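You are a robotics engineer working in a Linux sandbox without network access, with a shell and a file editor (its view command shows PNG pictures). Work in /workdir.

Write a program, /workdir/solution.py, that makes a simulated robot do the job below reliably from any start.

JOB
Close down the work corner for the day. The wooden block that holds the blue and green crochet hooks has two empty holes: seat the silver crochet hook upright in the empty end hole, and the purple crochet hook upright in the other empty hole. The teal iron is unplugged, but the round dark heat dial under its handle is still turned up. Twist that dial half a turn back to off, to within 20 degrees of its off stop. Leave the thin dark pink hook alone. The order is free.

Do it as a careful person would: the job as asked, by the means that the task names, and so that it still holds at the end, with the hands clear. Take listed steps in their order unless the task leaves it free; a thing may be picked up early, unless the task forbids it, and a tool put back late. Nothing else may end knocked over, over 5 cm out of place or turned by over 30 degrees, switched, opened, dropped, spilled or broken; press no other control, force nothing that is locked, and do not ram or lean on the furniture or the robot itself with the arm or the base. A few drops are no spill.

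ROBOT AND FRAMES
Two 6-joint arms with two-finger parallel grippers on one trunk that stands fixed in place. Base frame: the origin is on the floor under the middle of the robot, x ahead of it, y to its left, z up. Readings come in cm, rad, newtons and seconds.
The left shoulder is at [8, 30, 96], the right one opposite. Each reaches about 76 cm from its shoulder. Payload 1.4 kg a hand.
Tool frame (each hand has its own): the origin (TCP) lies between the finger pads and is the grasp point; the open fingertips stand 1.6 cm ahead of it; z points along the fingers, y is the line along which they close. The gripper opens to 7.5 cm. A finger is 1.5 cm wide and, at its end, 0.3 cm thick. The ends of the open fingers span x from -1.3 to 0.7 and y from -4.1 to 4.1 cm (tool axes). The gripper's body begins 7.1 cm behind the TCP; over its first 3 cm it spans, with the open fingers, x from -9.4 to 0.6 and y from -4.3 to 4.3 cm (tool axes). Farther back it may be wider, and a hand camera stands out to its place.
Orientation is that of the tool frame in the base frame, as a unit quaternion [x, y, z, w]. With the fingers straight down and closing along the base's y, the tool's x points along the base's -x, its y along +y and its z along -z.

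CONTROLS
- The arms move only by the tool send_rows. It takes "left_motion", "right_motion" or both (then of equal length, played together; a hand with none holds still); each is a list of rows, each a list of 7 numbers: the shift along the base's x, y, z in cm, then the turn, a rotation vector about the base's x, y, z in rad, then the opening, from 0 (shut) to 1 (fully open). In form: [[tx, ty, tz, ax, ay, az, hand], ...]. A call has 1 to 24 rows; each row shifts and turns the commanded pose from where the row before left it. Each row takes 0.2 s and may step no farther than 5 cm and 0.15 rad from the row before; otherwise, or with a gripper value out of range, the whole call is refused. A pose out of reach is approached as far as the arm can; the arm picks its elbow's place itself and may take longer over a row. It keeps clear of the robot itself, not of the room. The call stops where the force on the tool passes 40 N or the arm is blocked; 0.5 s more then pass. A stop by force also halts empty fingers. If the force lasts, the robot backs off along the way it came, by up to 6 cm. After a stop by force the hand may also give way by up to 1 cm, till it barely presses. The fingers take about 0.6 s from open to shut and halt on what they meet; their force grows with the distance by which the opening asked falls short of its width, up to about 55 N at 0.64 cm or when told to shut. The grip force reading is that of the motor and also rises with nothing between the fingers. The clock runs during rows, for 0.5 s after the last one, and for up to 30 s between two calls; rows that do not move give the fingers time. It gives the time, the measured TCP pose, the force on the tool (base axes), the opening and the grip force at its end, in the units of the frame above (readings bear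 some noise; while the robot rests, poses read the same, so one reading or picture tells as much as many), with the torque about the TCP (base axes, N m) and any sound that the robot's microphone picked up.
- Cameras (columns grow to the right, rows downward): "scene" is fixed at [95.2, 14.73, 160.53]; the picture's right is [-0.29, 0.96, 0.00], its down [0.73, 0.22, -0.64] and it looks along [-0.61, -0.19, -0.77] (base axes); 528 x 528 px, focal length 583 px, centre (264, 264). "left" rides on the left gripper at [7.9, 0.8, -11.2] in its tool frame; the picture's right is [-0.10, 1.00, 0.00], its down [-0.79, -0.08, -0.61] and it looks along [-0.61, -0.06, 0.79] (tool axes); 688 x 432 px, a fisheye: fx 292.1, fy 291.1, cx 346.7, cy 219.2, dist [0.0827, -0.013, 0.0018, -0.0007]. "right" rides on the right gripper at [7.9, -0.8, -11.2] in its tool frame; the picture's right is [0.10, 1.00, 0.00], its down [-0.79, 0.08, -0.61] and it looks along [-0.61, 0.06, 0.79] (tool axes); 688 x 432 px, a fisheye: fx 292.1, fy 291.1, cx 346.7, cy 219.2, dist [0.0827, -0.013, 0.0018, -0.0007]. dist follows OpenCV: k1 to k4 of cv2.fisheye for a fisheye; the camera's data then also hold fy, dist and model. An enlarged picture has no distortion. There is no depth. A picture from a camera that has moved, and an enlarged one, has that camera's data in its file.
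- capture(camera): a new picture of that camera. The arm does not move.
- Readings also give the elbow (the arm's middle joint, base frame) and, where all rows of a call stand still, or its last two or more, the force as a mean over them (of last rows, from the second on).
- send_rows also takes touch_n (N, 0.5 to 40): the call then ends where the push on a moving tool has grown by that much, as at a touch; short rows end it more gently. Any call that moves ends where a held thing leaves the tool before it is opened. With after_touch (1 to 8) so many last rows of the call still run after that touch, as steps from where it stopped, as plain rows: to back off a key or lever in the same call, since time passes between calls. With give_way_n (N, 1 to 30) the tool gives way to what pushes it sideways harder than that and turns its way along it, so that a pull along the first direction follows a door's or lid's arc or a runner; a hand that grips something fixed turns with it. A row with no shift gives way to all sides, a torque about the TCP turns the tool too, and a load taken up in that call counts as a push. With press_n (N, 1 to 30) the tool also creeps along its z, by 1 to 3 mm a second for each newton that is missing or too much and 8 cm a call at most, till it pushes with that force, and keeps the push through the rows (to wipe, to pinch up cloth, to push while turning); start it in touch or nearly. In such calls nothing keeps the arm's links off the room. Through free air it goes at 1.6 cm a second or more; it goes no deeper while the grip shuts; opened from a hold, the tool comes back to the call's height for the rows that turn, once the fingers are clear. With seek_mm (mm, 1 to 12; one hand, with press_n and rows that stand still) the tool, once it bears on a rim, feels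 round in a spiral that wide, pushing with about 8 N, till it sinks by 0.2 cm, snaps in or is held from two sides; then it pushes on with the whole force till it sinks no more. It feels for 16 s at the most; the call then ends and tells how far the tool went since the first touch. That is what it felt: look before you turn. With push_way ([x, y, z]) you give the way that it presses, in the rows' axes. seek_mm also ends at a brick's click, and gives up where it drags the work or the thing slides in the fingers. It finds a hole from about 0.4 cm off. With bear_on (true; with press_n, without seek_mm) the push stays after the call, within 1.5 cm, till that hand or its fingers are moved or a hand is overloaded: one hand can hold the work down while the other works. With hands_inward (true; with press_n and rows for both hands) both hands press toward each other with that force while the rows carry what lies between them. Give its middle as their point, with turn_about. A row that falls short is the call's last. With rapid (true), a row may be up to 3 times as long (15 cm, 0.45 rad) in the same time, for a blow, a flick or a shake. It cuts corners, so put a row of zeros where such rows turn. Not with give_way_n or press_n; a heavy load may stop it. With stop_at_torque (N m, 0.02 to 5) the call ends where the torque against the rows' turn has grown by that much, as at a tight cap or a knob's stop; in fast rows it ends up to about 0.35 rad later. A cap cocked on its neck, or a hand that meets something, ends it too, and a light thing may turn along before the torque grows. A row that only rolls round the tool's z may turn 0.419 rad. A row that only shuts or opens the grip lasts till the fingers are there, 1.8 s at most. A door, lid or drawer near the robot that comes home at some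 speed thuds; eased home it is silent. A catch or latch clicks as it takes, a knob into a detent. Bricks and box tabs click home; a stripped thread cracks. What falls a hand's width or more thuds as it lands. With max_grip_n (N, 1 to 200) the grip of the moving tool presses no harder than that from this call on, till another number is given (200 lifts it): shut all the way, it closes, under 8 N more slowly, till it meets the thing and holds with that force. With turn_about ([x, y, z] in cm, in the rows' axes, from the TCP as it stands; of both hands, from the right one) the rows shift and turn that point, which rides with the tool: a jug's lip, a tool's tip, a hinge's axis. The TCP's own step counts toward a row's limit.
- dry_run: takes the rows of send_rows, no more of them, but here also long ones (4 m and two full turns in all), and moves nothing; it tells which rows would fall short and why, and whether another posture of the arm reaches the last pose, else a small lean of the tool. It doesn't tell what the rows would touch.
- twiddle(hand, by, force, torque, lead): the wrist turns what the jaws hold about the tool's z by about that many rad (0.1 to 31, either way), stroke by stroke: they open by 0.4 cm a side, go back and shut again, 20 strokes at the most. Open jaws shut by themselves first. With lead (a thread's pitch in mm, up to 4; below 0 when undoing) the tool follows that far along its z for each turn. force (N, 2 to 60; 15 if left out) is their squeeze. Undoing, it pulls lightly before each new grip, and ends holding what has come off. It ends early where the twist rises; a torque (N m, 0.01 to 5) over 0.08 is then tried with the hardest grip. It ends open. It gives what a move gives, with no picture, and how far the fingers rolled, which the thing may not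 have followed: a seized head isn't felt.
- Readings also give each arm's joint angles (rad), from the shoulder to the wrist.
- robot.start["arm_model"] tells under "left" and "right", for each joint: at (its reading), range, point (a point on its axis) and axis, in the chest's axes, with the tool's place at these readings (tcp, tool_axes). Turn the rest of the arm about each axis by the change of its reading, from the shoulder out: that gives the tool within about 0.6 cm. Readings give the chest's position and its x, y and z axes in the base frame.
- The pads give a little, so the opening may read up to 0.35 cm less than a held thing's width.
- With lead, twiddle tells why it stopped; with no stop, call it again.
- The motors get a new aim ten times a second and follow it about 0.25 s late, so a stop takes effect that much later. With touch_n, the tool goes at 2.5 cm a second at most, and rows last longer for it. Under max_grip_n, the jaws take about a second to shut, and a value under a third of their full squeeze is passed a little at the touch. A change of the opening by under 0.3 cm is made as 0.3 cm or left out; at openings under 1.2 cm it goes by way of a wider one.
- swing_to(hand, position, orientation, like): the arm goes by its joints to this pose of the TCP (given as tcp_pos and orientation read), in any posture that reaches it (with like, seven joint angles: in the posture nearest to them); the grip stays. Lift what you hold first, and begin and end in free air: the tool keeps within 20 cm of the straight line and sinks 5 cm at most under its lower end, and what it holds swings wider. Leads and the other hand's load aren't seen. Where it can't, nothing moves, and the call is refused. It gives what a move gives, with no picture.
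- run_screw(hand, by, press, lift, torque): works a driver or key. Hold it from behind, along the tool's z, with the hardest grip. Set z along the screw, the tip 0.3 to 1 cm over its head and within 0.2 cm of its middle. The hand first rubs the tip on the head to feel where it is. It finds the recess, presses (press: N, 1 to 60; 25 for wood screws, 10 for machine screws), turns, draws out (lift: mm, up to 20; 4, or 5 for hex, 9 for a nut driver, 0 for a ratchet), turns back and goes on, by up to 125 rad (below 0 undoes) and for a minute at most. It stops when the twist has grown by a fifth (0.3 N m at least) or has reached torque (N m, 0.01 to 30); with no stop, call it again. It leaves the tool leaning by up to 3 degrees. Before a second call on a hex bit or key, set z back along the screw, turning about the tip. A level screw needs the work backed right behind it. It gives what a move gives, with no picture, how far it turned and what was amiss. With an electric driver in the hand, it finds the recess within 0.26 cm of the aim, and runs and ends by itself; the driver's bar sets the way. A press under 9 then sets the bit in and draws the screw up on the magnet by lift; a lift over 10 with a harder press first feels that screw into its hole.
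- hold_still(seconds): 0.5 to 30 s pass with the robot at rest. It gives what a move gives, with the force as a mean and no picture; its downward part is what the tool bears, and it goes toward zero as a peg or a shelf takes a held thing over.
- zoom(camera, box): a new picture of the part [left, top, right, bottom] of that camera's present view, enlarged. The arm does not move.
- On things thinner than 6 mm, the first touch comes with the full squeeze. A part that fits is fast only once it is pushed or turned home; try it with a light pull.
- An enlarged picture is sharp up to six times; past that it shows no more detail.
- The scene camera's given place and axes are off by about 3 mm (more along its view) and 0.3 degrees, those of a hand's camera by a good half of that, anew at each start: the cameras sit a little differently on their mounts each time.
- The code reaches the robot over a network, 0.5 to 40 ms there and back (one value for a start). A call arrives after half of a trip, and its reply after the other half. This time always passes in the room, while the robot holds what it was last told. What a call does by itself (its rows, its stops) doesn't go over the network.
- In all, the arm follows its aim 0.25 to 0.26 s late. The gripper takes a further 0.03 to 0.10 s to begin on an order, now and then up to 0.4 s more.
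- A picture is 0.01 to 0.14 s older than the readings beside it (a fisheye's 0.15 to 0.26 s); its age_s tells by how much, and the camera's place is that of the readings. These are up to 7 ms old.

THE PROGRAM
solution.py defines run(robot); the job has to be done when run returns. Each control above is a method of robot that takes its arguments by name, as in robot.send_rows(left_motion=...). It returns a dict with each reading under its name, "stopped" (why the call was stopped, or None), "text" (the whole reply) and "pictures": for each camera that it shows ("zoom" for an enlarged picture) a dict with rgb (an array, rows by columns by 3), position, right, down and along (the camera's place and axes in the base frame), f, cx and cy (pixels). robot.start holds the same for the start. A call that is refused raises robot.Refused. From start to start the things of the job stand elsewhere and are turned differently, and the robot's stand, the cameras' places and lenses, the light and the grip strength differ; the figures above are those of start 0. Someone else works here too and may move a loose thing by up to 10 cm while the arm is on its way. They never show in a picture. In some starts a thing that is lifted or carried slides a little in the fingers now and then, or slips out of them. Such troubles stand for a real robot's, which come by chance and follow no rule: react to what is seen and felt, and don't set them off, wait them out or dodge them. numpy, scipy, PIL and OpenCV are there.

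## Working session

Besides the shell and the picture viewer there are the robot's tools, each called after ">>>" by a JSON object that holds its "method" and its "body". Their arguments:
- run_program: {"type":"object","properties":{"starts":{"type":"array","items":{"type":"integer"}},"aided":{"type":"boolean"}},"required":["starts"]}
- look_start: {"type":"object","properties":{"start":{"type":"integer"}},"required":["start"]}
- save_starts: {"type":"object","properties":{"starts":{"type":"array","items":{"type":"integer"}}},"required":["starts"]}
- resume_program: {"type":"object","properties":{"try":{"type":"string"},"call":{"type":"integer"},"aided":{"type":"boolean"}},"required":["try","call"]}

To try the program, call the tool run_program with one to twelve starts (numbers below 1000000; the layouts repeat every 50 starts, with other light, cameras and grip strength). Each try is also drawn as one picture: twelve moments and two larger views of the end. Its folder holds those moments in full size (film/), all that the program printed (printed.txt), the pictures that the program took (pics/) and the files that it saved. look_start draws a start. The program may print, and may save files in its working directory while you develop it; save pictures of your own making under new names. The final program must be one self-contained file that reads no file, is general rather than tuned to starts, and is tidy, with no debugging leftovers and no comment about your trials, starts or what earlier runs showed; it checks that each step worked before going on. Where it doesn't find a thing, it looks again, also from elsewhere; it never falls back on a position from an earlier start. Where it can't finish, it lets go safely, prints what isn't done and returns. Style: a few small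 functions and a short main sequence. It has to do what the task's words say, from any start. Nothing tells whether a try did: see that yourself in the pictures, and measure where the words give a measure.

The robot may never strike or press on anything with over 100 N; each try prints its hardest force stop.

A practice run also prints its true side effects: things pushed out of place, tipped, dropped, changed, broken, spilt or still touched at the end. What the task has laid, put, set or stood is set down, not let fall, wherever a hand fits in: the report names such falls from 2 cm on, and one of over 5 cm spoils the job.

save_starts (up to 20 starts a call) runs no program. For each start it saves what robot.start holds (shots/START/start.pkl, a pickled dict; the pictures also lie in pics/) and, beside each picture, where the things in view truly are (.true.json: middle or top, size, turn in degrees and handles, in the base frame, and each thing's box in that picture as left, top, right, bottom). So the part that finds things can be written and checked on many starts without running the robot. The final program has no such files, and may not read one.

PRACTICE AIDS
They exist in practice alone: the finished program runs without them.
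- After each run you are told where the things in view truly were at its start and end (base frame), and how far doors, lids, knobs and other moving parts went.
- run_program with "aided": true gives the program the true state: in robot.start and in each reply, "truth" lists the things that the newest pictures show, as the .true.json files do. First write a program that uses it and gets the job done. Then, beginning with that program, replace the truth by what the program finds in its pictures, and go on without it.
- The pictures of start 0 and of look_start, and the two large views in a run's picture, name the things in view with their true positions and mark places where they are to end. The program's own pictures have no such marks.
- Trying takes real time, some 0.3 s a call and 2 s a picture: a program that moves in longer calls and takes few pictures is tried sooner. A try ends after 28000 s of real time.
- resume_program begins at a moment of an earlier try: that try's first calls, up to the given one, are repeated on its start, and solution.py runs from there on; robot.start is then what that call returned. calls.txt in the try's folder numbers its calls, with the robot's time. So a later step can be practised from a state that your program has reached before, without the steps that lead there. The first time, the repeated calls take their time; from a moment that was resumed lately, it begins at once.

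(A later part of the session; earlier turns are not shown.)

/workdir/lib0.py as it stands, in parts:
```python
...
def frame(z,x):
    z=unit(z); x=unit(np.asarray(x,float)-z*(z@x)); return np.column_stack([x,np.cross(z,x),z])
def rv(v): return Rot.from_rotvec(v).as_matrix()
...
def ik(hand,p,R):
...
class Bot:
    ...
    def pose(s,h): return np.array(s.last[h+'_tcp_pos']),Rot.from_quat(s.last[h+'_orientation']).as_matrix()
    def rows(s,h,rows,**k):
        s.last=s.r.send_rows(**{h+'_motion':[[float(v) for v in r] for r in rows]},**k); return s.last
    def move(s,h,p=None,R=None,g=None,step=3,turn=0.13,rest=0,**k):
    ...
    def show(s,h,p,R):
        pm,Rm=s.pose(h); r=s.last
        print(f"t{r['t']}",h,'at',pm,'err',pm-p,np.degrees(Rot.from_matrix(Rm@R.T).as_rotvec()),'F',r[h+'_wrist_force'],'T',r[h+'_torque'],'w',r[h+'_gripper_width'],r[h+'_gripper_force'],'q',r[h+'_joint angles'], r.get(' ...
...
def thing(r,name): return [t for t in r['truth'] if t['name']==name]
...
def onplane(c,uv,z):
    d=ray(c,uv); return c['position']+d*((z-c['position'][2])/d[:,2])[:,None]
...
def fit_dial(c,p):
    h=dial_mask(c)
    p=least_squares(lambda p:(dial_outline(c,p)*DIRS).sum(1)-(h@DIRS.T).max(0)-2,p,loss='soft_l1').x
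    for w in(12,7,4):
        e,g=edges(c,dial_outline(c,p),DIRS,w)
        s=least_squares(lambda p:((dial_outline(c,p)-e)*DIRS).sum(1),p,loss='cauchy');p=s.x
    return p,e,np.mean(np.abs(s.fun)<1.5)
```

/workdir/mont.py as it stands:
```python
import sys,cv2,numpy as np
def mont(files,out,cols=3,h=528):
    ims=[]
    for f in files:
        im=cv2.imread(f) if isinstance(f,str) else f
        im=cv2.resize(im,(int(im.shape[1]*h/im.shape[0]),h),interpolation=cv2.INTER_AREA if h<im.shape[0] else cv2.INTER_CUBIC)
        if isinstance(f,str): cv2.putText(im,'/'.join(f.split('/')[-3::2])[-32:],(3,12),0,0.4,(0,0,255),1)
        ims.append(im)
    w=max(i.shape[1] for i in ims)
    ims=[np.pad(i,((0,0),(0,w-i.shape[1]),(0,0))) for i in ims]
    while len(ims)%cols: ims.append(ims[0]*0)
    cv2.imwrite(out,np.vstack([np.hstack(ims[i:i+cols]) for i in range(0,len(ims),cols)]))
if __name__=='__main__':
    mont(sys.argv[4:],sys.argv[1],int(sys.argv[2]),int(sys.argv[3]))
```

View /workdir/my/a.png

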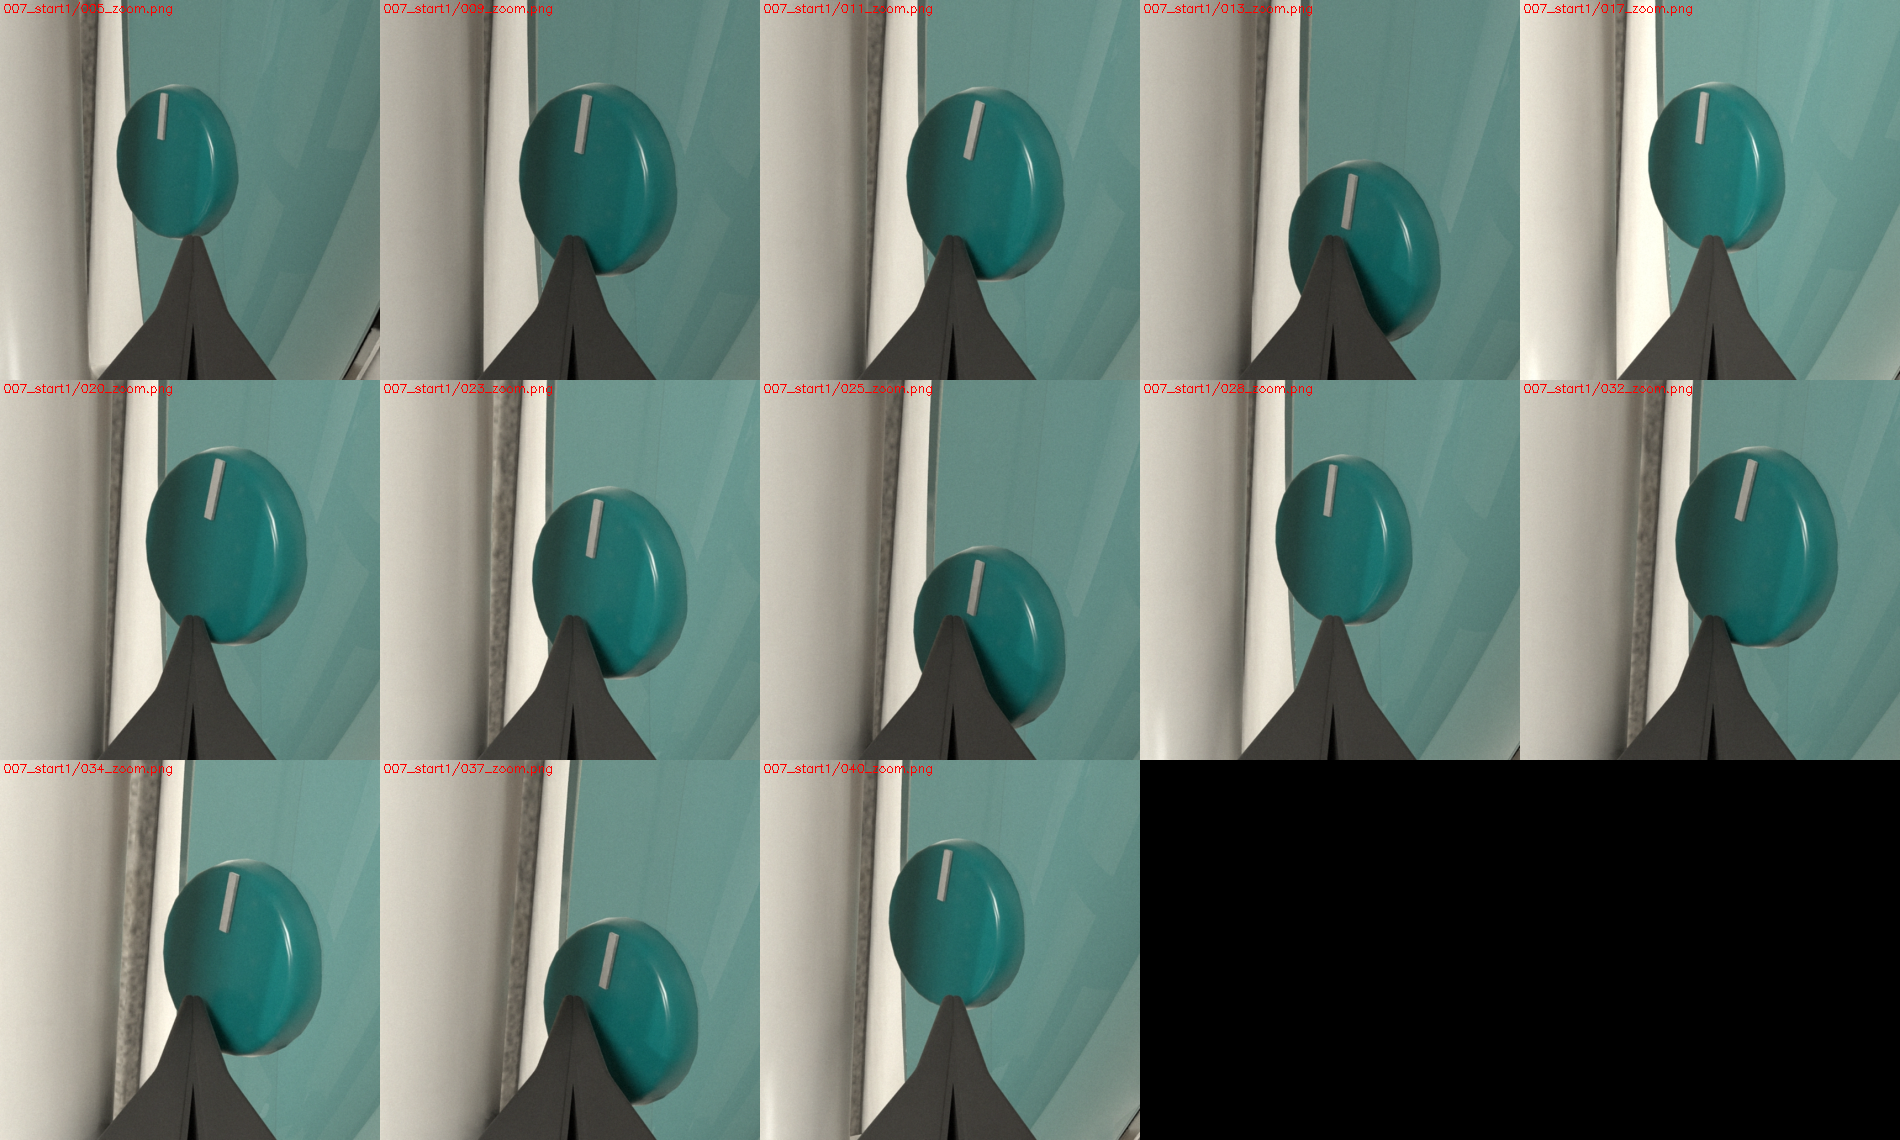

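```bash
cd /workdir; sed -i 's/^PROF=.*/PROF=[(2.0,-1.0),(1.93,-0.2),(1.78,0)]/' lib0.py; cat >> lib0.py <<'E'
def tip_px(c):
    g=cv2.GaussianBlur(c['rgb'].astype(np.float32),(0,0),1.0)
    m=(g.max(2)<100)&(g[...,0]>0.75*g[...,1]); m=ndi.binary_opening(m,iterations=3); l,_=ndi.label(m)
    yy,xx=np.nonzero(np.isin(l,[k for k in np.unique(l[-8,250:440]) if k])); k=yy<yy.min()+6
    return np.array([xx[k].mean(),yy.min()])
E
cat > e3.py <<'E'
def run(robot):
    b=Bot(robot)
    D=frame([0,0,-1],[-1,0,0])
    dial=np.array(thing(robot.start,'iron heat dial')[0]['centre'])+[0,0,.5]
    b.move('right',[38,-30,98],D,g=0,max_grip_n=20)
    R=frame([0.707,-0.2,-0.707],[0,-1,0])
    tip=np.array([0.45,0.2,1.55])
    for back in (10,3):
        b.move('right',dial+[-1.3,0,0]-R@tip-R[:,2]*back,R,g=0.0,rest=2)
    def look():
        r=robot.zoom(camera='right',box=[270,90,420,240]); c=r['pictures']['zoom']
        d,_,q=fit_dial(c,dial); p,Rm=b.pose('right')
        print('   DIAL',thing(r,'iron heat dial')[0]['now'],thing(r,'iron')[0]['centre'],thing(r,'iron')[0]['yaw'],'fit',d-dial,round(q,2),'tip seen',onplane(c,tip_px(c),d[2]+0.25)[0]-d,'kin',p+Rm@tip-d); return d
    for depth in (0.0,0.3,0.6):
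        d=look()
        at=lambda a,h,r=1.45: d+[r*np.cos(np.radians(a))+0.7*min(h,0),r*np.sin(np.radians(a)),h]-R@tip
        b.move('right',at(130,1),step=0.7,rest=1)
        b.move('right',at(130,-depth),step=0.3,rest=1)
        look()
        for angs in (np.arange(140,181,10),np.arange(190,241,10)):
            P=np.array([b.cmd['right'][0]]+[at(a,-depth)+[-0.2,-0.3,0] for a in angs])
            b.rows('right',[[*x,0,0,0,0] for x in np.diff(P,axis=0)]); b.cmd['right']=(P[-1],R); b.show('right',P[-1],R)
            look()
        b.move('right',at(240,1.5),step=0.5)
        b.move('right',at(160,2.0,3),step=1,rest=1)
    look()
E
cat lib0.py e3.py > solution.py
```

```text
(no output)
```

>>> {"method": "run_program", "body": {"starts": [1], "aided": true}}

```text
start 1: the program ran to its end; ended at 36 s after 34 calls; force stops 0; side effects: none; picture: runs/008_start1/film.png
truly, at the start (base frame, cm): iron heat dial middle [48.0, -27.5, 81.9], turned to 180.0 degrees (shut 0.0, open 270.0); crochet hook middle [34.3, 7.3, 74.4], turned 100.0 degrees; fourth hook slot top [57.0, 4.0, 75.0], turned -90.0 degrees; crochet hook middle [45.1, 17.9, 74.4], turned -70.0 degrees; third hook slot top [57.0, 8.0, 75.0], turned -90.0 degrees; iron middle [48.0, -26.0, 81.6], turned -90.0 degrees; yarn scale tare button middle [38.4, 38.5, 75.9], slid to -0.0 (shut 0.0, open 0.2); yarn scale middle [47.0, 44.0, 74.9], turned -90.0 degrees; crochet hook middle [57.0, 16.0, 82.5], turned 9.0 degrees; crochet hook middle [56.5, 12.5, 82.4], turned 136.0 degrees; hook stand middle [57.0, 10.0, 76.7], turned -90.0 degrees; bead bowl middle [68.0, 26.0, 76.6], turned -90.0 degrees; granny square middle [70.0, 42.0, 74.3], its own corners [[62.1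, 45.0, 74.3], [67.0, 34.1, 74.3], [77.9, 39.0, 74.3], [73.0, 49.9, 74.3]], 100% lying open; cotton lining middle [74.5, -30.4, 75.3], its own corners [[64.6, -19.7, 75.3], [63.5, -39.1, 75.3], [83.1, -40.4, 75.7], [84.3, -21.0, 75.3]], 100% lying open; felt pressing mat middle [74.0, -24.5, 74.6], turned -90.0 degrees; crochet hook middle [73.0, 8.0, 74.2], turned -90.0 degrees
truly, at the end (base frame, cm): iron heat dial middle [48.1, -27.6, 81.9], turned to 179.7 degrees (shut 0.0, open 270.0); crochet hook middle [34.3, 7.3, 74.4], turned 100.0 degrees; fourth hook slot top [57.0, 4.0, 75.0], turned -90.0 degrees; crochet hook middle [45.1, 17.9, 74.4], turned -70.0 degrees; third hook slot top [57.0, 8.0, 75.0], turned -90.0 degrees; iron middle [48.1, -26.1, 81.6], turned -90.0 degrees; yarn scale tare button middle [38.4, 38.5, 75.9], slid to -0.0 (shut 0.0, open 0.2); yarn scale middle [47.0, 44.0, 74.9], turned -90.0 degrees; crochet hook middle [57.0, 16.0, 82.5], turned 9.0 degrees; crochet hook middle [56.5, 12.5, 82.4], turned 136.0 degrees; hook stand middle [57.0, 10.0, 76.7], turned -90.0 degrees; felt pressing mat middle [74.0, -24.5, 74.6], turned -90.0 degrees; bead bowl middle [68.0, 26.0, 76.6], turned -90.0 degrees; cotton lining middle [74.5, -30.4, 75.3], its own corners [[64.6, -19.7, 75.3], [63.5, -39.1, 75.3], [83.1, -40.4, 75.7], [84.3, -21.0, 75.3]], 100% lying open; granny square middle [70.0, 42.0, 74.3], its own corners [[62.1, 45.0, 74.3], [67.0, 34.1, 74.3], [77.9, 39.0, 74.3], [73.0, 49.9, 74.3]], 100% lying open; crochet hook middle [73.0, 8.0, 74.2], turned -90.0 degrees
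truly, parts that move: iron heat dial turns from 0 (shut) to 270 (open) degrees: 180 at the start, 179.5 to 180.6 on the way, 179.7 at the end; yarn scale tare button slides from 0 (shut) to 2 (open) mm: -0 at the start, -0 to -0 on the way, -0 at the end
, -26.0, 81.6] -90.0 fit [ 0.64 -0.08 -0.35] 0.57 tip seen [-0.91  0.89  0.25] kin [-1.49  0.99  0.29]
t23.2 right at [ 46.57 -27.92  83.57] err [0.24 0.17 0.36] [ 0.21 -1.1  -0.21] F [-1.8, 0.1, 0.9] T [0.05, -0.09, -0.04] w 0.0 9.7 q [0.316, 0.377, 0.0, 2.398, -0.363, 1.988, -1.326] 
   DIAL 180.6 [48.0, -26.1, 81.6] -90.0 fit [ 1.91  0.5  -1.82] 0.56 tip seen [ 3.24 -6.13  0.25] kin [-2.45 -1.67  1.85]
t24.7 right at [ 46.55 -27.88  84.44] err [-0.19 -0.09 -0.57] [-0.36  0.59 -0.18] F [-1.2, -0.1, -3.3] T [0.03, -0.06, -0.04] w 0.0 10.0 q [0.318, 0.344, 0.0, 2.368, -0.271, 1.988, -1.326] 
t26.2 right at [ 45.   -25.4   85.28] err [ 0.35  0.1  -0.23] [0.07 0.15 0.22] F [3.7, 0.4, -1.5] T [0.07, -0.01, 0.07] w 0.0 10.1 q [0.407, 0.295, 0.0, 2.386, -0.216, 2.039, -1.253] 
   DIAL 180.6 [48.0, -26.1, 81.6] -90.0 fit [0.41 0.19 0.01] 0.74 tip seen [-0.61  1.68  0.25] kin [-2.54  1.17  1.71]
t27.9 right at [ 46.28 -25.46  84.49] err [-0.33 -0.01 -0.07] [-0.21  0.19 -0.17] F [-2.8, -1.0, 1.7] T [-0.05, 0.02, -0.06] w 0.0 9.9 q [0.393, 0.358, 0.0, 2.339, -0.234, 2.039, -1.262] 
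t29.8 right at [ 46.51 -25.29  83.42] err [0.32 0.16 0.46] [ 0.2  -0.76 -0.17] F [-0.2, -0.3, 3.0] T [-0.02, 0.02, -0.01] w 0.0 9.6 q [0.394, 0.403, 0.0, 2.349, -0.307, 2.039, -1.262] 
   DIAL 180.6 [48.0, -26.1, 81.6] -90.0 fit [ 0.43 -0.02 -0.15] 0.54 tip seen [-0.69  1.28  0.25] kin [-1.03  1.49  0.03]
t31.5 right at [ 46.43 -25.75  83.49] err [0.96 1.11 0.53] [ 1.01 -1.9   1.16] F [1.2, 4.2, -0.4] T [0.02, 0.02, 0.03] w 0.0 10.1 q [0.375, 0.387, 0.0, 2.393, -0.374, 2.005, -1.292] 
   DIAL 180.4 [48.0, -26.1, 81.6] -90.0 fit [ 0.45 -0.2  -0.11] 0.65 tip seen [-0.71  1.05  0.25] kin [-1.1   1.24  0.07]
t33.3 right at [ 46.75 -27.71  83.52] err [0.56 0.41 0.56] [ 0.48 -1.93  0.07] F [-2.4, 0.9, 1.0] T [0.08, -0.1, -0.01] w 0.0 9.8 q [0.319, 0.384, 0.0, 2.403, -0.391, 1.988, -1.328] 
   DIAL 180.5 [48.1, -26.1, 81.6] -90.0 fit [ 2.31  0.7  -2.38] 0.61 tip seen [ 0.04 -0.75  0.25] kin [-2.65 -1.64  2.37]
t35.0 right at [ 46.63 -27.79  84.41] err [-0.18  0.03 -0.65] [-0.27  0.6   0.03] F [-2.3, 1.1, -3.3] T [0.04, -0.09, -0.05] w 0.0 9.8 q [0.319, 0.347, 0.0, 2.365, -0.269, 1.988, -1.328] 
t36.5 right at [ 45.01 -25.51  85.15] err [ 0.29  0.03 -0.41] [0.07 0.15 0.22] F [3.4, 0.5, -0.8] T [0.02, -0.01, 0.08] w 0.0 9.5 q [0.405, 0.298, 0.0, 2.389, -0.223, 2.037, -1.255] 
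   DIAL 179.7 [48.1, -26.1, 81.6] -90.0 fit [ 0.47  0.13 -0.08] 0.65 tip seen [-0.75  1.65  0.25] kin [-2.59  1.12  1.67]
```

```bash
cd /workdir; cut -c1-135 runs/008_start1/printed.txt | head -19|tail -16; python3 mont.py my/a.png 7 270 runs/008_start1/pics/*zoom.png
```

```text
   DIAL 180.0 [48.0, -26.0, 81.6] -90.0 fit [ 0.36  0.03 -0.1 ] 0.64 tip seen [-1.8   1.25  0.25] kin [-4.1   0.54  2.34]
t8.4 right at [ 46.32 -25.71  84.55] err [-0.24 -0.1   0.1 ] [-0.32  0.22 -0.3 ] F [-3.0, -0.4, 1.3] T [-0.02, 0.05, -0.03] w 0.0 10.0 
t9.9 right at [ 46.57 -25.66  83.8 ] err [ 0.01 -0.05  0.35] [-0.13 -0.22 -0.18] F [-1.3, 0.9, 1.8] T [-0.01, 0.05, -0.05] w 0.0 9.6 q 
   DIAL 180.0 [48.0, -26.0, 81.6] -90.0 fit [ 0.38 -0.05 -0.12] 0.54 tip seen [2.76 1.35 0.25] kin [-0.94  1.14  0.37]
t11.6 right at [ 46.22 -26.57  83.57] err [0.38 0.45 0.12] [ 0.37 -0.74  0.26] F [1.2, 1.8, -0.5] T [0.05, 0.0, 0.03] w 0.0 10.3 q [0.3
   DIAL 180.4 [48.0, -26.0, 81.6] -90.0 fit [ 0.72 -0.13 -0.41] 0.71 tip seen [-0.9   0.31  0.25] kin [-1.61  0.33  0.43]
t13.4 right at [ 46.49 -28.27  83.59] err [-0.07  0.01  0.14] [-0.21 -0.3  -0.2 ] F [-3.4, -0.4, 1.2] T [-0.03, -0.1, -0.08] w 0.0 10.0
   DIAL 179.5 [48.0, -26.0, 81.6] -90.0 fit [ 1.97  0.57 -1.86] 0.5 tip seen [-0.56 -1.47  0.25] kin [-2.6  -2.09  1.9 ]
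t14.8 right at [ 46.53 -28.2   84.36] err [-0.23 -0.22 -0.59] [-0.55  0.58 -0.17] F [0.4, -0.1, -4.8] T [-0.02, -0.1, -0.03] w 0.0 9.6 
t16.4 right at [ 44.94 -25.7   85.21] err [ 0.27 -0.   -0.24] [0.14 0.08 0.26] F [3.6, 0.0, -0.9] T [0.0, -0.03, 0.04] w 0.0 10.1 q [0.
   DIAL 179.5 [48.0, -26.0, 81.6] -90.0 fit [ 0.34  0.23 -0.05] 0.57 tip seen [-0.68  1.36  0.25] kin [-2.52  0.84  1.7 ]
t18.0 right at [ 46.4  -25.31  84.61] err [-0.13  0.11  0.1 ] [-0.02  0.14  0.01] F [-3.1, -0.2, 0.8] T [-0.01, 0.02, 0.0] w 0.0 9.4 q 
t19.7 right at [ 46.57 -25.25  83.53] err [0.25 0.17 0.32] [ 0.23 -0.46 -0.  ] F [-0.5, 0.4, 1.4] T [0.01, 0.02, 0.01] w 0.0 10.0 q [0.
   DIAL 179.5 [48.0, -26.0, 81.6] -90.0 fit [ 0.4  -0.05 -0.13] 0.6 tip seen [-0.53  1.35  0.25] kin [-0.95  1.56  0.11]
t21.4 right at [ 46.24 -25.88  83.49] err [0.63 0.95 0.28] [ 0.67 -1.3   0.96] F [1.3, 3.1, 0.5] T [0.01, -0.01, -0.03] w 0.0 9.7 q [0.
   DIAL 179.9 [48.0, -26.0, 81.6] -90.0 fit [ 0.64 -0.08 -0.35] 0.57 tip seen [-0.91  0.89  0.25] kin [-1.49  0.99  0.29]
```

View /workdir/my/a.png

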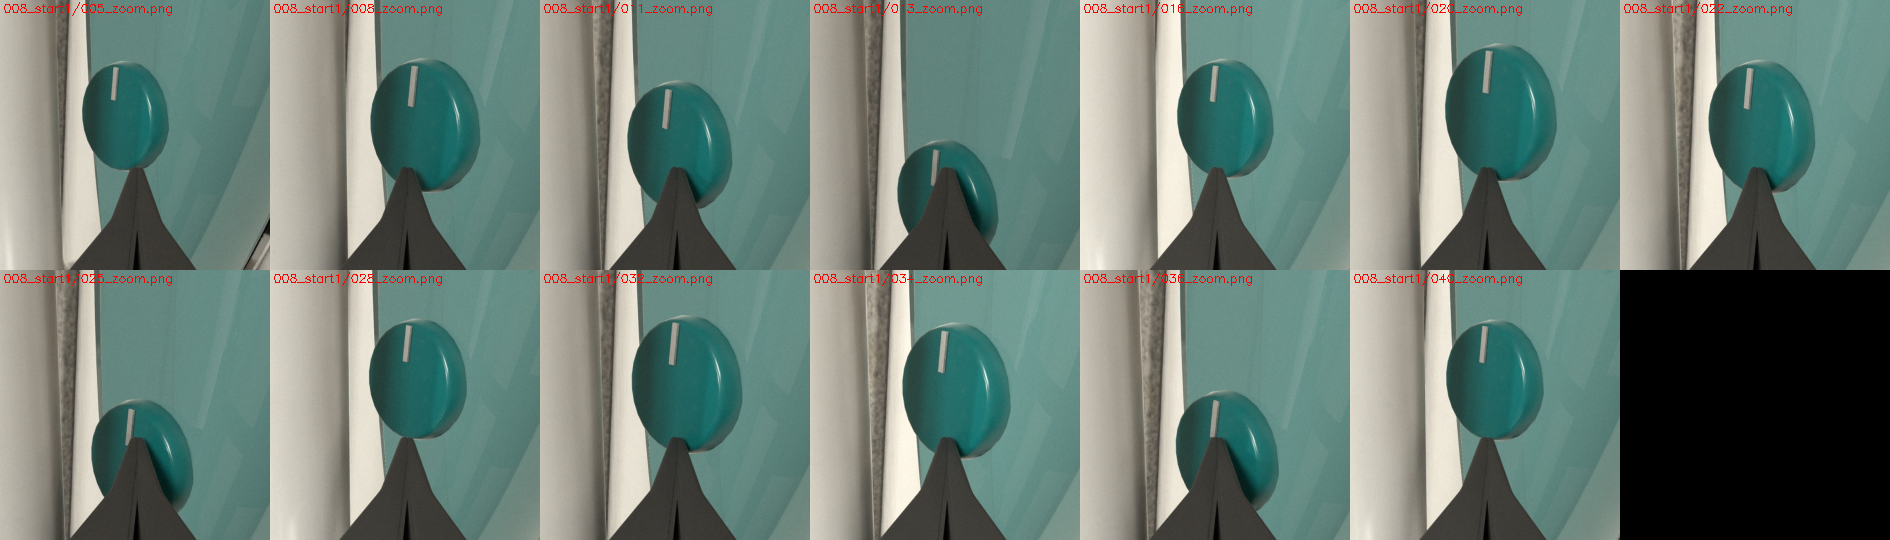

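```bash
cd /workdir; cat > e3.py <<'E'
def run(robot):
    b=Bot(robot)
    D=frame([0,0,-1],[-1,0,0])
    dial=np.array(thing(robot.start,'iron heat dial')[0]['centre'])+[0,0,.5]
    b.move('right',[38,-30,98],D,g=0,max_grip_n=20)
    R=frame([0.707,-0.2,-0.707],[0,-1,0])
    tip=np.array([0.6,0.3,1.6])
    for back in (10,3):
        b.move('right',dial+[-1.3,0,0]-R@tip-R[:,2]*back,R,g=0.0,rest=2)
    def look():
        r=robot.zoom(camera='right',box=[270,90,420,240]); c=r['pictures']['zoom']
        return fit_dial(c,dial)[0]
    d=look()
    def show(h,p,R):
        pm,Rm=b.pose(h); r=b.last
        print('cmd',p+R@tip-d,'tip',pm+Rm@tip-d,'F',r[h+'_wrist_force'],'DIAL',thing(r,'iron heat dial')[0]['now'],thing(r,'iron heat dial')[0]['centre'][:2],thing(r,'iron')[0]['yaw'],[l for l in r['text'].split('\n') if 'sound' in l or 'heard' in l or 'click' in l])
    b.show=show
    go=lambda x,y,z,**k:b.move('right',d+[x,y,z]-R@tip,**k)
    for x,y in [(-4,0),(-3,0),(-2.3,0),(-1.7,0),(-1.5,3)]:
        go(x,y,1.2,step=1); go(x-.3,y,-1.5,step=.3); go(x,y,1.2,step=1)
    for x,z in [(-2.3,-1.0),(-2.9,-2.0)]:
        print('stroke')
        go(-1.5,1,1,step=1); go(-1.5,1,0,step=.3); go(x,1,z,step=.3)
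        for y in np.arange(0.5,-3.1,-0.5):
            go(x,y,z,step=.25)
            if y in(0.5,-1.5): look()
        go(-1.7,-1.5,1.5,step=1)
    print(' '*3000)
E
cat lib0.py e3.py > solution.py
```

```text
(no output)
```

>>> {"method": "run_program", "body": {"starts": [1], "aided": true}}

```text
start 1: the program ran to its end; ended at 56 s after 47 calls; force stops 0; side effects: none; picture: runs/009_start1/film.png
truly, at the start (base frame, cm): iron heat dial middle [48.0, -27.5, 81.9], turned to 180.0 degrees (shut 0.0, open 270.0); crochet hook middle [34.3, 7.3, 74.4], turned 100.0 degrees; fourth hook slot top [57.0, 4.0, 75.0], turned -90.0 degrees; crochet hook middle [45.1, 17.9, 74.4], turned -70.0 degrees; third hook slot top [57.0, 8.0, 75.0], turned -90.0 degrees; iron middle [48.0, -26.0, 81.6], turned -90.0 degrees; yarn scale tare button middle [38.4, 38.5, 75.9], slid to -0.0 (shut 0.0, open 0.2); yarn scale middle [47.0, 44.0, 74.9], turned -90.0 degrees; crochet hook middle [57.0, 16.0, 82.5], turned 9.0 degrees; crochet hook middle [56.5, 12.5, 82.4], turned 136.0 degrees; hook stand middle [57.0, 10.0, 76.7], turned -90.0 degrees; bead bowl middle [68.0, 26.0, 76.6], turned -90.0 degrees; granny square middle [70.0, 42.0, 74.3], its own corners [[62.1, 45.0, 74.3], [67.0, 34.1, 74.3], [77.9, 39.0, 74.3], [73.0, 49.9, 74.3]], 100% lying open; cotton lining middle [74.5, -30.4, 75.3], its own corners [[64.6, -19.7, 75.3], [63.5, -39.1, 75.3], [83.1, -40.4, 75.7], [84.3, -21.0, 75.3]], 100% lying open; felt pressing mat middle [74.0, -24.5, 74.6], turned -90.0 degrees; crochet hook middle [73.0, 8.0, 74.2], turned -90.0 degrees
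truly, at the end (base frame, cm): iron heat dial middle [48.1, -27.7, 81.9], turned to 179.5 degrees (shut 0.0, open 270.0); crochet hook middle [34.3, 7.3, 74.4], turned 100.0 degrees; fourth hook slot top [57.0, 4.0, 75.0], turned -90.0 degrees; crochet hook middle [45.1, 17.9, 74.4], turned -70.0 degrees; third hook slot top [57.0, 8.0, 75.0], turned -90.0 degrees; iron middle [48.1, -26.2, 81.6], turned -90.0 degrees; yarn scale tare button middle [38.4, 38.5, 75.9], slid to -0.0 (shut 0.0, open 0.2); yarn scale middle [47.0, 44.0, 74.9], turned -90.0 degrees; crochet hook middle [57.0, 16.0, 82.5], turned 9.0 degrees; crochet hook middle [56.5, 12.5, 82.4], turned 136.0 degrees; hook stand middle [57.0, 10.0, 76.7], turned -90.0 degrees; cotton lining middle [74.5, -30.4, 75.3], its own corners [[64.6, -19.7, 75.3], [63.5, -39.1, 75.3], [83.1, -40.4, 75.7], [84.3, -21.0, 75.3]], 100% lying open; felt pressing mat middle [74.0, -24.5, 74.6], turned -90.0 degrees; bead bowl middle [68.0, 26.0, 76.6], turned -90.0 degrees; granny square middle [70.0, 42.0, 74.3], its own corners [[62.1, 45.0, 74.3], [67.0, 34.1, 74.3], [77.9, 39.0, 74.3], [73.0, 49.9, 74.3]], 100% lying open; crochet hook middle [73.0, 8.0, 74.2], turned -90.0 degrees
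truly, parts that move: iron heat dial turns from 0 (shut) to 270 (open) degrees: 180 at the start, 179.2 to 187.9 on the way, 179.5 at the end; yarn scale tare button slides from 0 (shut) to 2 (open) mm: -0 at the start, -0 to -0 on the way, -0 at the end
```

```bash
cd /workdir; d=$(ls -d runs/* | tail -1); grep -v " 1.2\] tip" $d/printed.txt | cut -c1-175 | tail -n +4; python3 mont.py my/a.png 5 300 $d/pics/*zoom.png
```

```text
cmd [-4.3  0.  -1.5] tip [-4.04 -0.01 -1.1 ] F [-0.4, 1.7, 3.9] DIAL 180.0 [48.0, -27.5] -90.0 []
cmd [-3.3  0.  -1.5] tip [-3.14  0.04 -1.04] F [0.3, -0.3, 3.1] DIAL 180.0 [48.0, -27.5] -90.0 []
cmd [-2.6  0.  -1.5] tip [-2.34  0.09 -0.28] F [-4.3, 0.9, 8.4] DIAL 180.2 [48.0, -27.5] -90.0 []
cmd [-2.   0.  -1.5] tip [-0.93  0.28 -0.04] F [0.0, 0.8, 4.5] DIAL 180.3 [48.0, -27.5] -90.0 []
cmd [-1.8  3.  -1.5] tip [-1.51  2.98 -0.77] F [-1.8, 0.3, 5.8] DIAL 180.3 [48.0, -27.5] -90.0 []
stroke
cmd [-1.5  1.   1. ] tip [-1.52  0.99  0.68] F [2.6, 2.9, -1.5] DIAL 180.3 [48.0, -27.5] -90.0 []
cmd [-1.5  1.   0. ] tip [-1.34  1.06  0.43] F [-0.5, 1.1, 3.2] DIAL 180.3 [48.0, -27.5] -90.0 []
cmd [-2.3  1.  -1. ] tip [-1.67  1.11 -0.15] F [-0.1, 0.3, 5.7] DIAL 181.9 [48.0, -27.5] -90.0 []
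cmd [-2.3  0.5 -1. ] tip [-1.69  0.9  -0.14] F [0.1, 1.7, 2.3] DIAL 181.0 [48.0, -27.5] -90.0 []
cmd [-2.3  0.  -1. ] tip [-1.57  0.86 -0.14] F [-0.4, 4.7, 2.9] DIAL 183.2 [48.0, -27.5] -90.0 []
cmd [-2.3 -0.5 -1. ] tip [-1.42  0.67 -0.1 ] F [-0.5, 4.9, 2.7] DIAL 185.3 [48.0, -27.5] -90.0 []
cmd [-2.3 -1.  -1. ] tip [-1.23  0.35 -0.04] F [0.3, 4.4, 2.2] DIAL 187.6 [48.1, -27.6] -90.0 []
cmd [-2.3 -1.5 -1. ] tip [-1.18 -0.79 -0.02] F [2.0, 1.7, 1.6] DIAL 187.9 [48.1, -27.6] -90.0 []
cmd [-2.3 -2.  -1. ] tip [-1.2  -1.6   0.03] F [0.9, 2.0, 0.5] DIAL 179.3 [48.1, -27.6] -90.0 ['heard: click']
cmd [-2.3 -2.5 -1. ] tip [-1.23 -2.23  0.  ] F [1.3, 2.1, 1.0] DIAL 179.5 [48.1, -27.6] -90.0 []
cmd [-2.3 -3.  -1. ] tip [-1.34 -2.89  0.05] F [2.6, 1.5, -1.7] DIAL 179.4 [48.1, -27.6] -90.0 []
cmd [-1.7 -1.5  1.5] tip [-1.85 -1.86  0.98] F [-0.1, -1.6, -2.2] DIAL 180.6 [48.1, -27.6] -90.0 []
stroke
cmd [-1.5  1.   1. ] tip [-1.51  0.81  1.07] F [-2.7, -2.5, 0.1] DIAL 180.6 [48.1, -27.6] -90.0 []
cmd [-1.5  1.   0. ] tip [-1.45  0.84  0.16] F [-2.3, -1.9, 1.8] DIAL 180.6 [48.1, -27.6] -90.0 []
cmd [-2.9  1.  -2. ] tip [-1.58  0.95 -0.17] F [0.4, -1.1, 4.7] DIAL 181.4 [48.1, -27.6] -90.0 []
cmd [-2.9  0.5 -2. ] tip [-1.61  0.75 -0.18] F [0.4, 0.6, 4.0] DIAL 180.3 [48.1, -27.6] -90.0 []
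cmd [-2.9  0.  -2. ] tip [-1.59  0.65 -0.18] F [0.1, 2.7, 4.0] DIAL 179.7 [48.1, -27.6] -90.0 []
cmd [-2.9 -0.5 -2. ] tip [-1.55  0.61 -0.17] F [-1.8, 4.7, 3.9] DIAL 180.7 [48.1, -27.6] -90.0 []
cmd [-2.9 -1.  -2. ] tip [-1.18 -0.13 -0.07] F [1.0, 1.4, 4.1] DIAL 185.4 [48.1, -27.7] -90.0 []
cmd [-2.9 -1.5 -2. ] tip [-1.18 -1.06 -0.06] F [0.9, 1.3, 2.3] DIAL 179.8 [48.1, -27.7] -90.0 []
cmd [-2.9 -2.  -2. ] tip [-1.27 -1.72 -0.05] F [1.0, 2.0, 2.3] DIAL 179.4 [48.1, -27.7] -90.0 []
cmd [-2.9 -2.5 -2. ] tip [-1.29 -2.33 -0.03] F [2.1, 2.7, 1.5] DIAL 179.2 [48.1, -27.7] -90.0 []
cmd [-2.9 -3.  -2. ] tip [-1.33 -2.96 -0.04] F [3.1, 2.5, 1.5] DIAL 179.4 [48.1, -27.7] -90.0 []
cmd [-1.7 -1.5  1.5] tip [-2.09 -1.9   1.2 ] F [-0.5, -2.2, -4.9] DIAL 179.5 [48.1, -27.7] -90.0 []
                                                                                                                                                                               
```

```bash
cd /workdir; d=$(ls -d runs/* | tail -1); python3 mont.py my/a.png 4 450 $(ls $d/pics/*zoom.png | tail -4)
```

```text
(no output)
```

View /workdir/my/a.png

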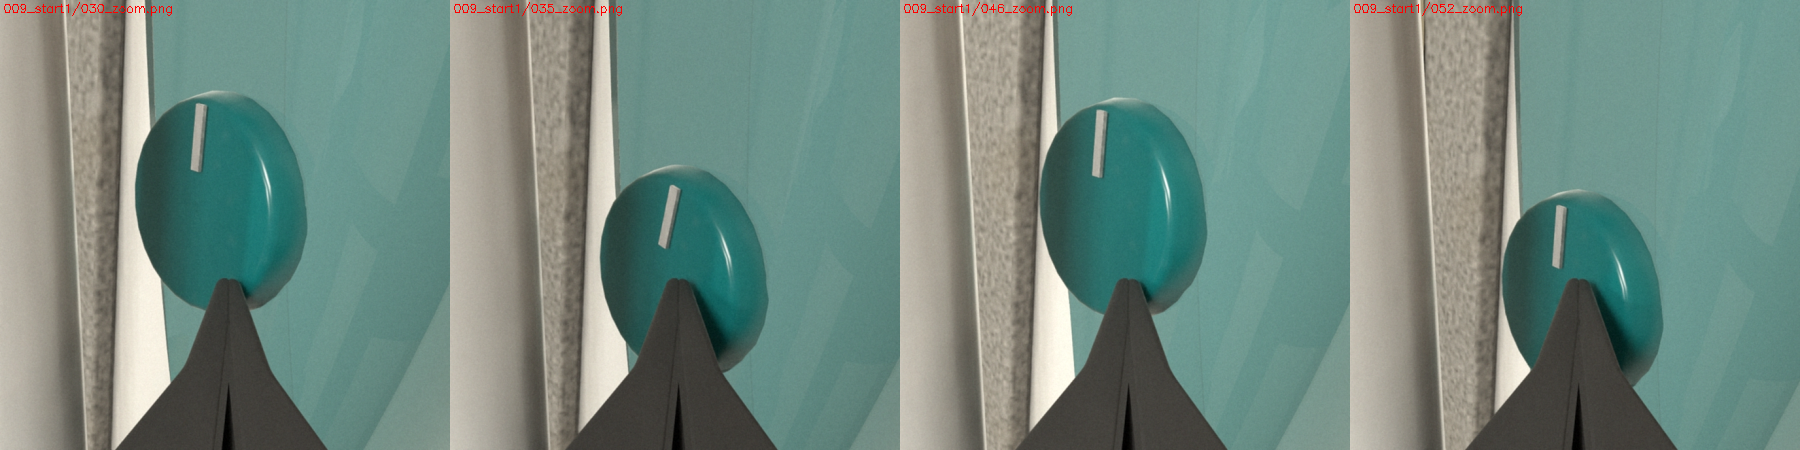

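```bash
cd /workdir; cat >> lib0.py <<'E'
def fk(hand,q):
    base=np.array([6,30 if hand=='left' else -30,96.]); U=np.array([0,0,1.])
    e=np.array([np.cos(q[0]),np.sin(q[0]),0]); n=np.cross(U,e); d=lambda a:e*np.sin(a)+U*np.cos(a)
    S=base+2*e; E=S+26.4*d(q[1]); J=E+25.23*d(q[1]+q[2]-0.2403); d4=d(q[1]+q[2]+q[3]); W=J+7.38*d4
    x0=np.cross(n,d4); z=d4*np.sin(q[4])-n*np.cos(q[4]); R=rv(z*q[5])@frame(z,x0); p=W-R@[-4.33,0,-16.69]
    return p,R,[(base,U),(S,n),(E,n),(J,n),(W,-x0),(W,z)]
KP=np.array([80,80,80,10,10,10.])
def bearing(hand,p,R,at,F):
    q=ik(hand,p,R); ax=fk(hand,q)[2]
    return fk(hand,q+np.array([np.cross(a,at-o)@F for o,a in ax])/100/KP)[:2]
E
cat > e3.py <<'E'
def run(robot):
    b=Bot(robot)
    D=frame([0,0,-1],[-1,0,0])
    dial=np.array(thing(robot.start,'iron heat dial')[0]['centre'])+[0,0,.5]
    b.move('right',[38,-30,98],D,g=0,max_grip_n=20)
    R=frame([0.66,0.15,-0.75],[0,-1,0])
    tip=np.array([0.5,0.3,1.6])
    for back in (10,3):
        b.move('right',dial+[-1.8,0.5,0]-R@tip-R[:,2]*back,R,g=0.0,rest=2)
    def look():
        r=robot.zoom(camera='right',box=[270,90,420,240]); c=r['pictures']['zoom']
        return fit_dial(c,dial)[0]
    d=look(); log=[]
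    def show(h,p,R):
        pm,Rm=b.pose(h); r=b.last
        q=ik(h,pm,Rm); log.append([ik(h,p,R)-q,[np.cross(a,pm-o)@r[h+'_wrist_force']/100+a@r[h+'_torque'] for o,a in fk(h,q)[2]]])
        print('cmd',p+R@tip-d,'tip',pm+Rm@tip-d,'F',r[h+'_wrist_force'],'DIAL',thing(r,'iron heat dial')[0]['now'],thing(r,'iron heat dial')[0]['centre'][:2],thing(r,'iron')[0]['yaw'],r.get('heard',''))
    b.show=show
    def go(x,y,z,F=(0,0,0),**k):
        at=d+[x,y,z]; b.move('right',*bearing('right',at-R@tip,R,at,np.array(F,float)),**k)
    for N in (6,10):
        print('stroke')
        pol=lambda a,r=1.55:(r*np.cos(np.radians(a)),r*np.sin(np.radians(a)))
        go(*pol(145),1,step=1); go(*pol(145),0,step=.3); go(*pol(145),0,(0,0,-N),step=.6); look()
        for a,t in zip([145,145,160,175,190,205,220,235],[0.25,0.5]+[0.5]*6):
            go(*pol(a),0,(*pol(a+90,t*N),-N),step=.25)
            if a in(190,235): look()
        go(*pol(235),0,step=1);go(*pol(235),1.5,step=1)
    log=np.array(log)
    for j in range(6): print('K',j,np.polyfit(log[:,0,j],-log[:,1,j],1),np.corrcoef(log[:,0,j],log[:,1,j])[0,1])
    print(' '*3000)
E
cat lib0.py e3.py > solution.py
```

```text
(no output)
```

>>> {"method": "run_program", "body": {"starts": [1], "aided": true}}

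```text
start 1: the program ran to its end; ended at 46 s after 36 calls; force stops 0; side effects: none; picture: runs/010_start1/film.png
truly, at the start (base frame, cm): iron heat dial middle [48.0, -27.5, 81.9], turned to 180.0 degrees (shut 0.0, open 270.0); crochet hook middle [34.3, 7.3, 74.4], turned 100.0 degrees; fourth hook slot top [57.0, 4.0, 75.0], turned -90.0 degrees; crochet hook middle [45.1, 17.9, 74.4], turned -70.0 degrees; third hook slot top [57.0, 8.0, 75.0], turned -90.0 degrees; iron middle [48.0, -26.0, 81.6], turned -90.0 degrees; yarn scale tare button middle [38.4, 38.5, 75.9], slid to -0.0 (shut 0.0, open 0.2); yarn scale middle [47.0, 44.0, 74.9], turned -90.0 degrees; crochet hook middle [57.0, 16.0, 82.5], turned 9.0 degrees; crochet hook middle [56.5, 12.5, 82.4], turned 136.0 degrees; hook stand middle [57.0, 10.0, 76.7], turned -90.0 degrees; bead bowl middle [68.0, 26.0, 76.6], turned -90.0 degrees; granny square middle [70.0, 42.0, 74.3], its own corners [[62.1, 45.0, 74.3], [67.0, 34.1, 74.3], [77.9, 39.0, 74.3], [73.0, 49.9, 74.3]], 100% lying open; cotton lining middle [74.5, -30.4, 75.3], its own corners [[64.6, -19.7, 75.3], [63.5, -39.1, 75.3], [83.1, -40.4, 75.7], [84.3, -21.0, 75.3]], 100% lying open; felt pressing mat middle [74.0, -24.5, 74.6], turned -90.0 degrees; crochet hook middle [73.0, 8.0, 74.2], turned -90.0 degrees
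truly, at the end (base frame, cm): iron heat dial middle [48.0, -27.5, 81.9], turned to 0.6 degrees (shut 0.0, open 270.0); crochet hook middle [34.3, 7.3, 74.4], turned 100.0 degrees; fourth hook slot top [57.0, 4.0, 75.0], turned -90.0 degrees; crochet hook middle [45.1, 17.9, 74.4], turned -70.0 degrees; third hook slot top [57.0, 8.0, 75.0], turned -90.0 degrees; iron middle [48.0, -26.0, 81.6], turned -90.0 degrees; yarn scale tare button middle [38.4, 38.5, 75.9], slid to -0.0 (shut 0.0, open 0.2); yarn scale middle [47.0, 44.0, 74.9], turned -90.0 degrees; crochet hook middle [57.0, 16.0, 82.5], turned 9.0 degrees; crochet hook middle [56.5, 12.5, 82.4], turned 136.0 degrees; hook stand middle [57.0, 10.0, 76.7], turned -90.0 degrees; cotton lining middle [74.5, -30.4, 75.3], its own corners [[64.6, -19.7, 75.3], [63.5, -39.1, 75.3], [83.1, -40.4, 75.7], [84.3, -21.0, 75.3]], 100% lying open; felt pressing mat middle [74.0, -24.5, 74.6], turned -90.0 degrees; bead bowl middle [68.0, 26.0, 76.6], turned -90.0 degrees; granny square middle [70.0, 42.0, 74.3], its own corners [[62.1, 45.0, 74.3], [67.0, 34.1, 74.3], [77.9, 39.0, 74.3], [73.0, 49.9, 74.3]], 100% lying open; crochet hook middle [73.0, 8.0, 74.2], turned -90.0 degrees
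truly, parts that move: iron heat dial turns from 0 (shut) to 270 (open) degrees: 180 at the start, 0.4 to 180.1 on the way, 0.6 at the end; yarn scale tare button slides from 0 (shut) to 2 (open) mm: -0 at the start, -0 to -0 on the way, -0 at the end
```

```bash
cd /workdir; d=$(ls -d runs/* | tail -1); cat $d/printed.txt | cut -c1-135 | tail -n +4; python3 mont.py my/a.png 4 330 $d/pics/*zoom.png
```

```text
stroke
cmd [-1.27  0.89  1.  ] tip [-1.54  0.77  0.93] F [-3.1, -1.3, 1.6] DIAL 180.0 [48.0, -27.5] -90.0 
cmd [-1.27  0.89  0.  ] tip [-1.06  0.88  0.45] F [0.1, 0.0, 2.1] DIAL 180.0 [48.0, -27.5] -90.0 
cmd [-4.83  0.58 -3.44] tip [-1.81  0.8  -0.41] F [-4.6, -1.6, 6.1] DIAL 180.1 [48.0, -27.5] -90.0 
cmd [-5.52 -0.19 -3.86] tip [-1.85  0.56 -0.4 ] F [0.3, -0.6, 5.6] DIAL 179.0 [48.0, -27.5] -90.0 
cmd [-6.22 -0.95 -4.24] tip [-1.93  0.11 -0.44] F [0.8, 0.8, 6.6] DIAL 166.3 [48.0, -27.5] -90.0 
cmd [-5.98 -1.41 -3.93] tip [-1.95 -0.26 -0.43] F [3.4, 1.6, 4.8] DIAL 151.8 [48.0, -27.5] -90.0 
cmd [-5.57 -1.79 -3.58] tip [-1.87 -0.72 -0.43] F [-0.9, 2.8, 3.6] DIAL 137.4 [48.0, -27.5] -90.0 
cmd [-5.02 -2.08 -3.22] tip [-1.74 -1.04 -0.37] F [0.1, 2.0, 3.9] DIAL 127.0 [48.0, -27.5] -90.0 
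cmd [-4.38 -2.25 -2.86] tip [-1.63 -1.24 -0.37] F [0.4, 2.4, 3.4] DIAL 120.3 [48.0, -27.5] -90.0 
cmd [-3.69 -2.29 -2.55] tip [-1.47 -1.42 -0.32] F [-1.2, 0.6, 1.1] DIAL 112.8 [48.0, -27.5] -90.0 
cmd [-3.   -2.19 -2.3 ] tip [-1.25 -1.58 -0.34] F [-4.8, 1.4, 4.4] DIAL 102.7 [48.0, -27.5] -90.0 
cmd [-0.89 -1.27  0.  ] tip [-1.12 -1.4  -0.25] F [-3.9, -0.3, 0.6] DIAL 101.6 [48.0, -27.5] -90.0 
cmd [-0.89 -1.27  1.5 ] tip [-1.18 -1.3   0.96] F [-0.1, -0.1, -3.7] DIAL 101.6 [48.0, -27.5] -90.0 
stroke
cmd [-1.27  0.89  1.  ] tip [-1.35  0.89  1.01] F [1.0, -0.8, 0.4] DIAL 101.6 [48.0, -27.5] -90.0 
cmd [-1.27  0.89  0.  ] tip [-1.01  0.99  0.38] F [-0.1, -0.8, 1.5] DIAL 101.6 [48.0, -27.5] -90.0 
cmd [-7.43  0.33 -5.42] tip [-1.96  0.82 -0.57] F [-1.8, 0.1, 9.8] DIAL 100.6 [48.0, -27.5] -90.0 
cmd [-8.63 -0.93 -5.98] tip [-2.05  0.49 -0.66] F [-1.4, 0.1, 10.3] DIAL 97.0 [48.0, -27.5] -90.0 
cmd [-9.88 -2.17 -6.44] tip [-2.22 -0.57 -0.69] F [3.0, 2.4, 9.8] DIAL 61.0 [48.0, -27.5] -90.0 click
cmd [-9.3  -2.67 -6.01] tip [-2.1  -0.93 -0.64] F [4.3, 2.4, 8.1] DIAL 49.6 [48.0, -27.5] -90.0 
cmd [-8.52 -3.03 -5.53] tip [-1.98 -1.18 -0.62] F [2.5, 2.8, 6.5] DIAL 42.4 [48.0, -27.5] -90.0 
cmd [-7.57 -3.24 -5.02] tip [-1.87 -1.42 -0.55] F [2.6, 3.7, 6.8] DIAL 34.5 [48.0, -27.5] -90.0 
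cmd [-6.54 -3.27 -4.52] tip [-1.62 -1.6  -0.48] F [0.8, 3.0, 7.0] DIAL 27.3 [48.0, -27.5] -90.0 
cmd [-5.49 -3.12 -4.07] tip [-1.41 -1.73 -0.43] F [-0.7, 2.7, 5.4] DIAL 20.5 [48.0, -27.5] -90.0 
cmd [-4.51 -2.79 -3.7 ] tip [-1.08 -1.91 -0.41] F [-2.2, 1.5, 6.8] DIAL 9.2 [48.0, -27.5] -90.0 
cmd [-0.89 -1.27  0.  ] tip [-0.89 -1.42 -0.23] F [0.0, 0.0, -1.1] DIAL 0.4 [48.0, -27.5] -90.0 click
cmd [-0.89 -1.27  1.5 ] tip [-1.2  -1.46  1.01] F [-0.1, -0.5, -2.2] DIAL 0.6 [48.0, -27.5] -90.0 
K 0 [71.32  0.1 ] -0.9305743176191102
K 1 [78.85 -0.14] -0.9670646237958074
K 2 [87.78 -0.64] -0.9420843535531568
K 3 [10.86 -0.17] -0.9268426081921423
K 4 [11.96  0.01] -0.6513747198790902
K 5 [11.52 -0.04] -0.9075492562436318
                                                                                                                                       
```

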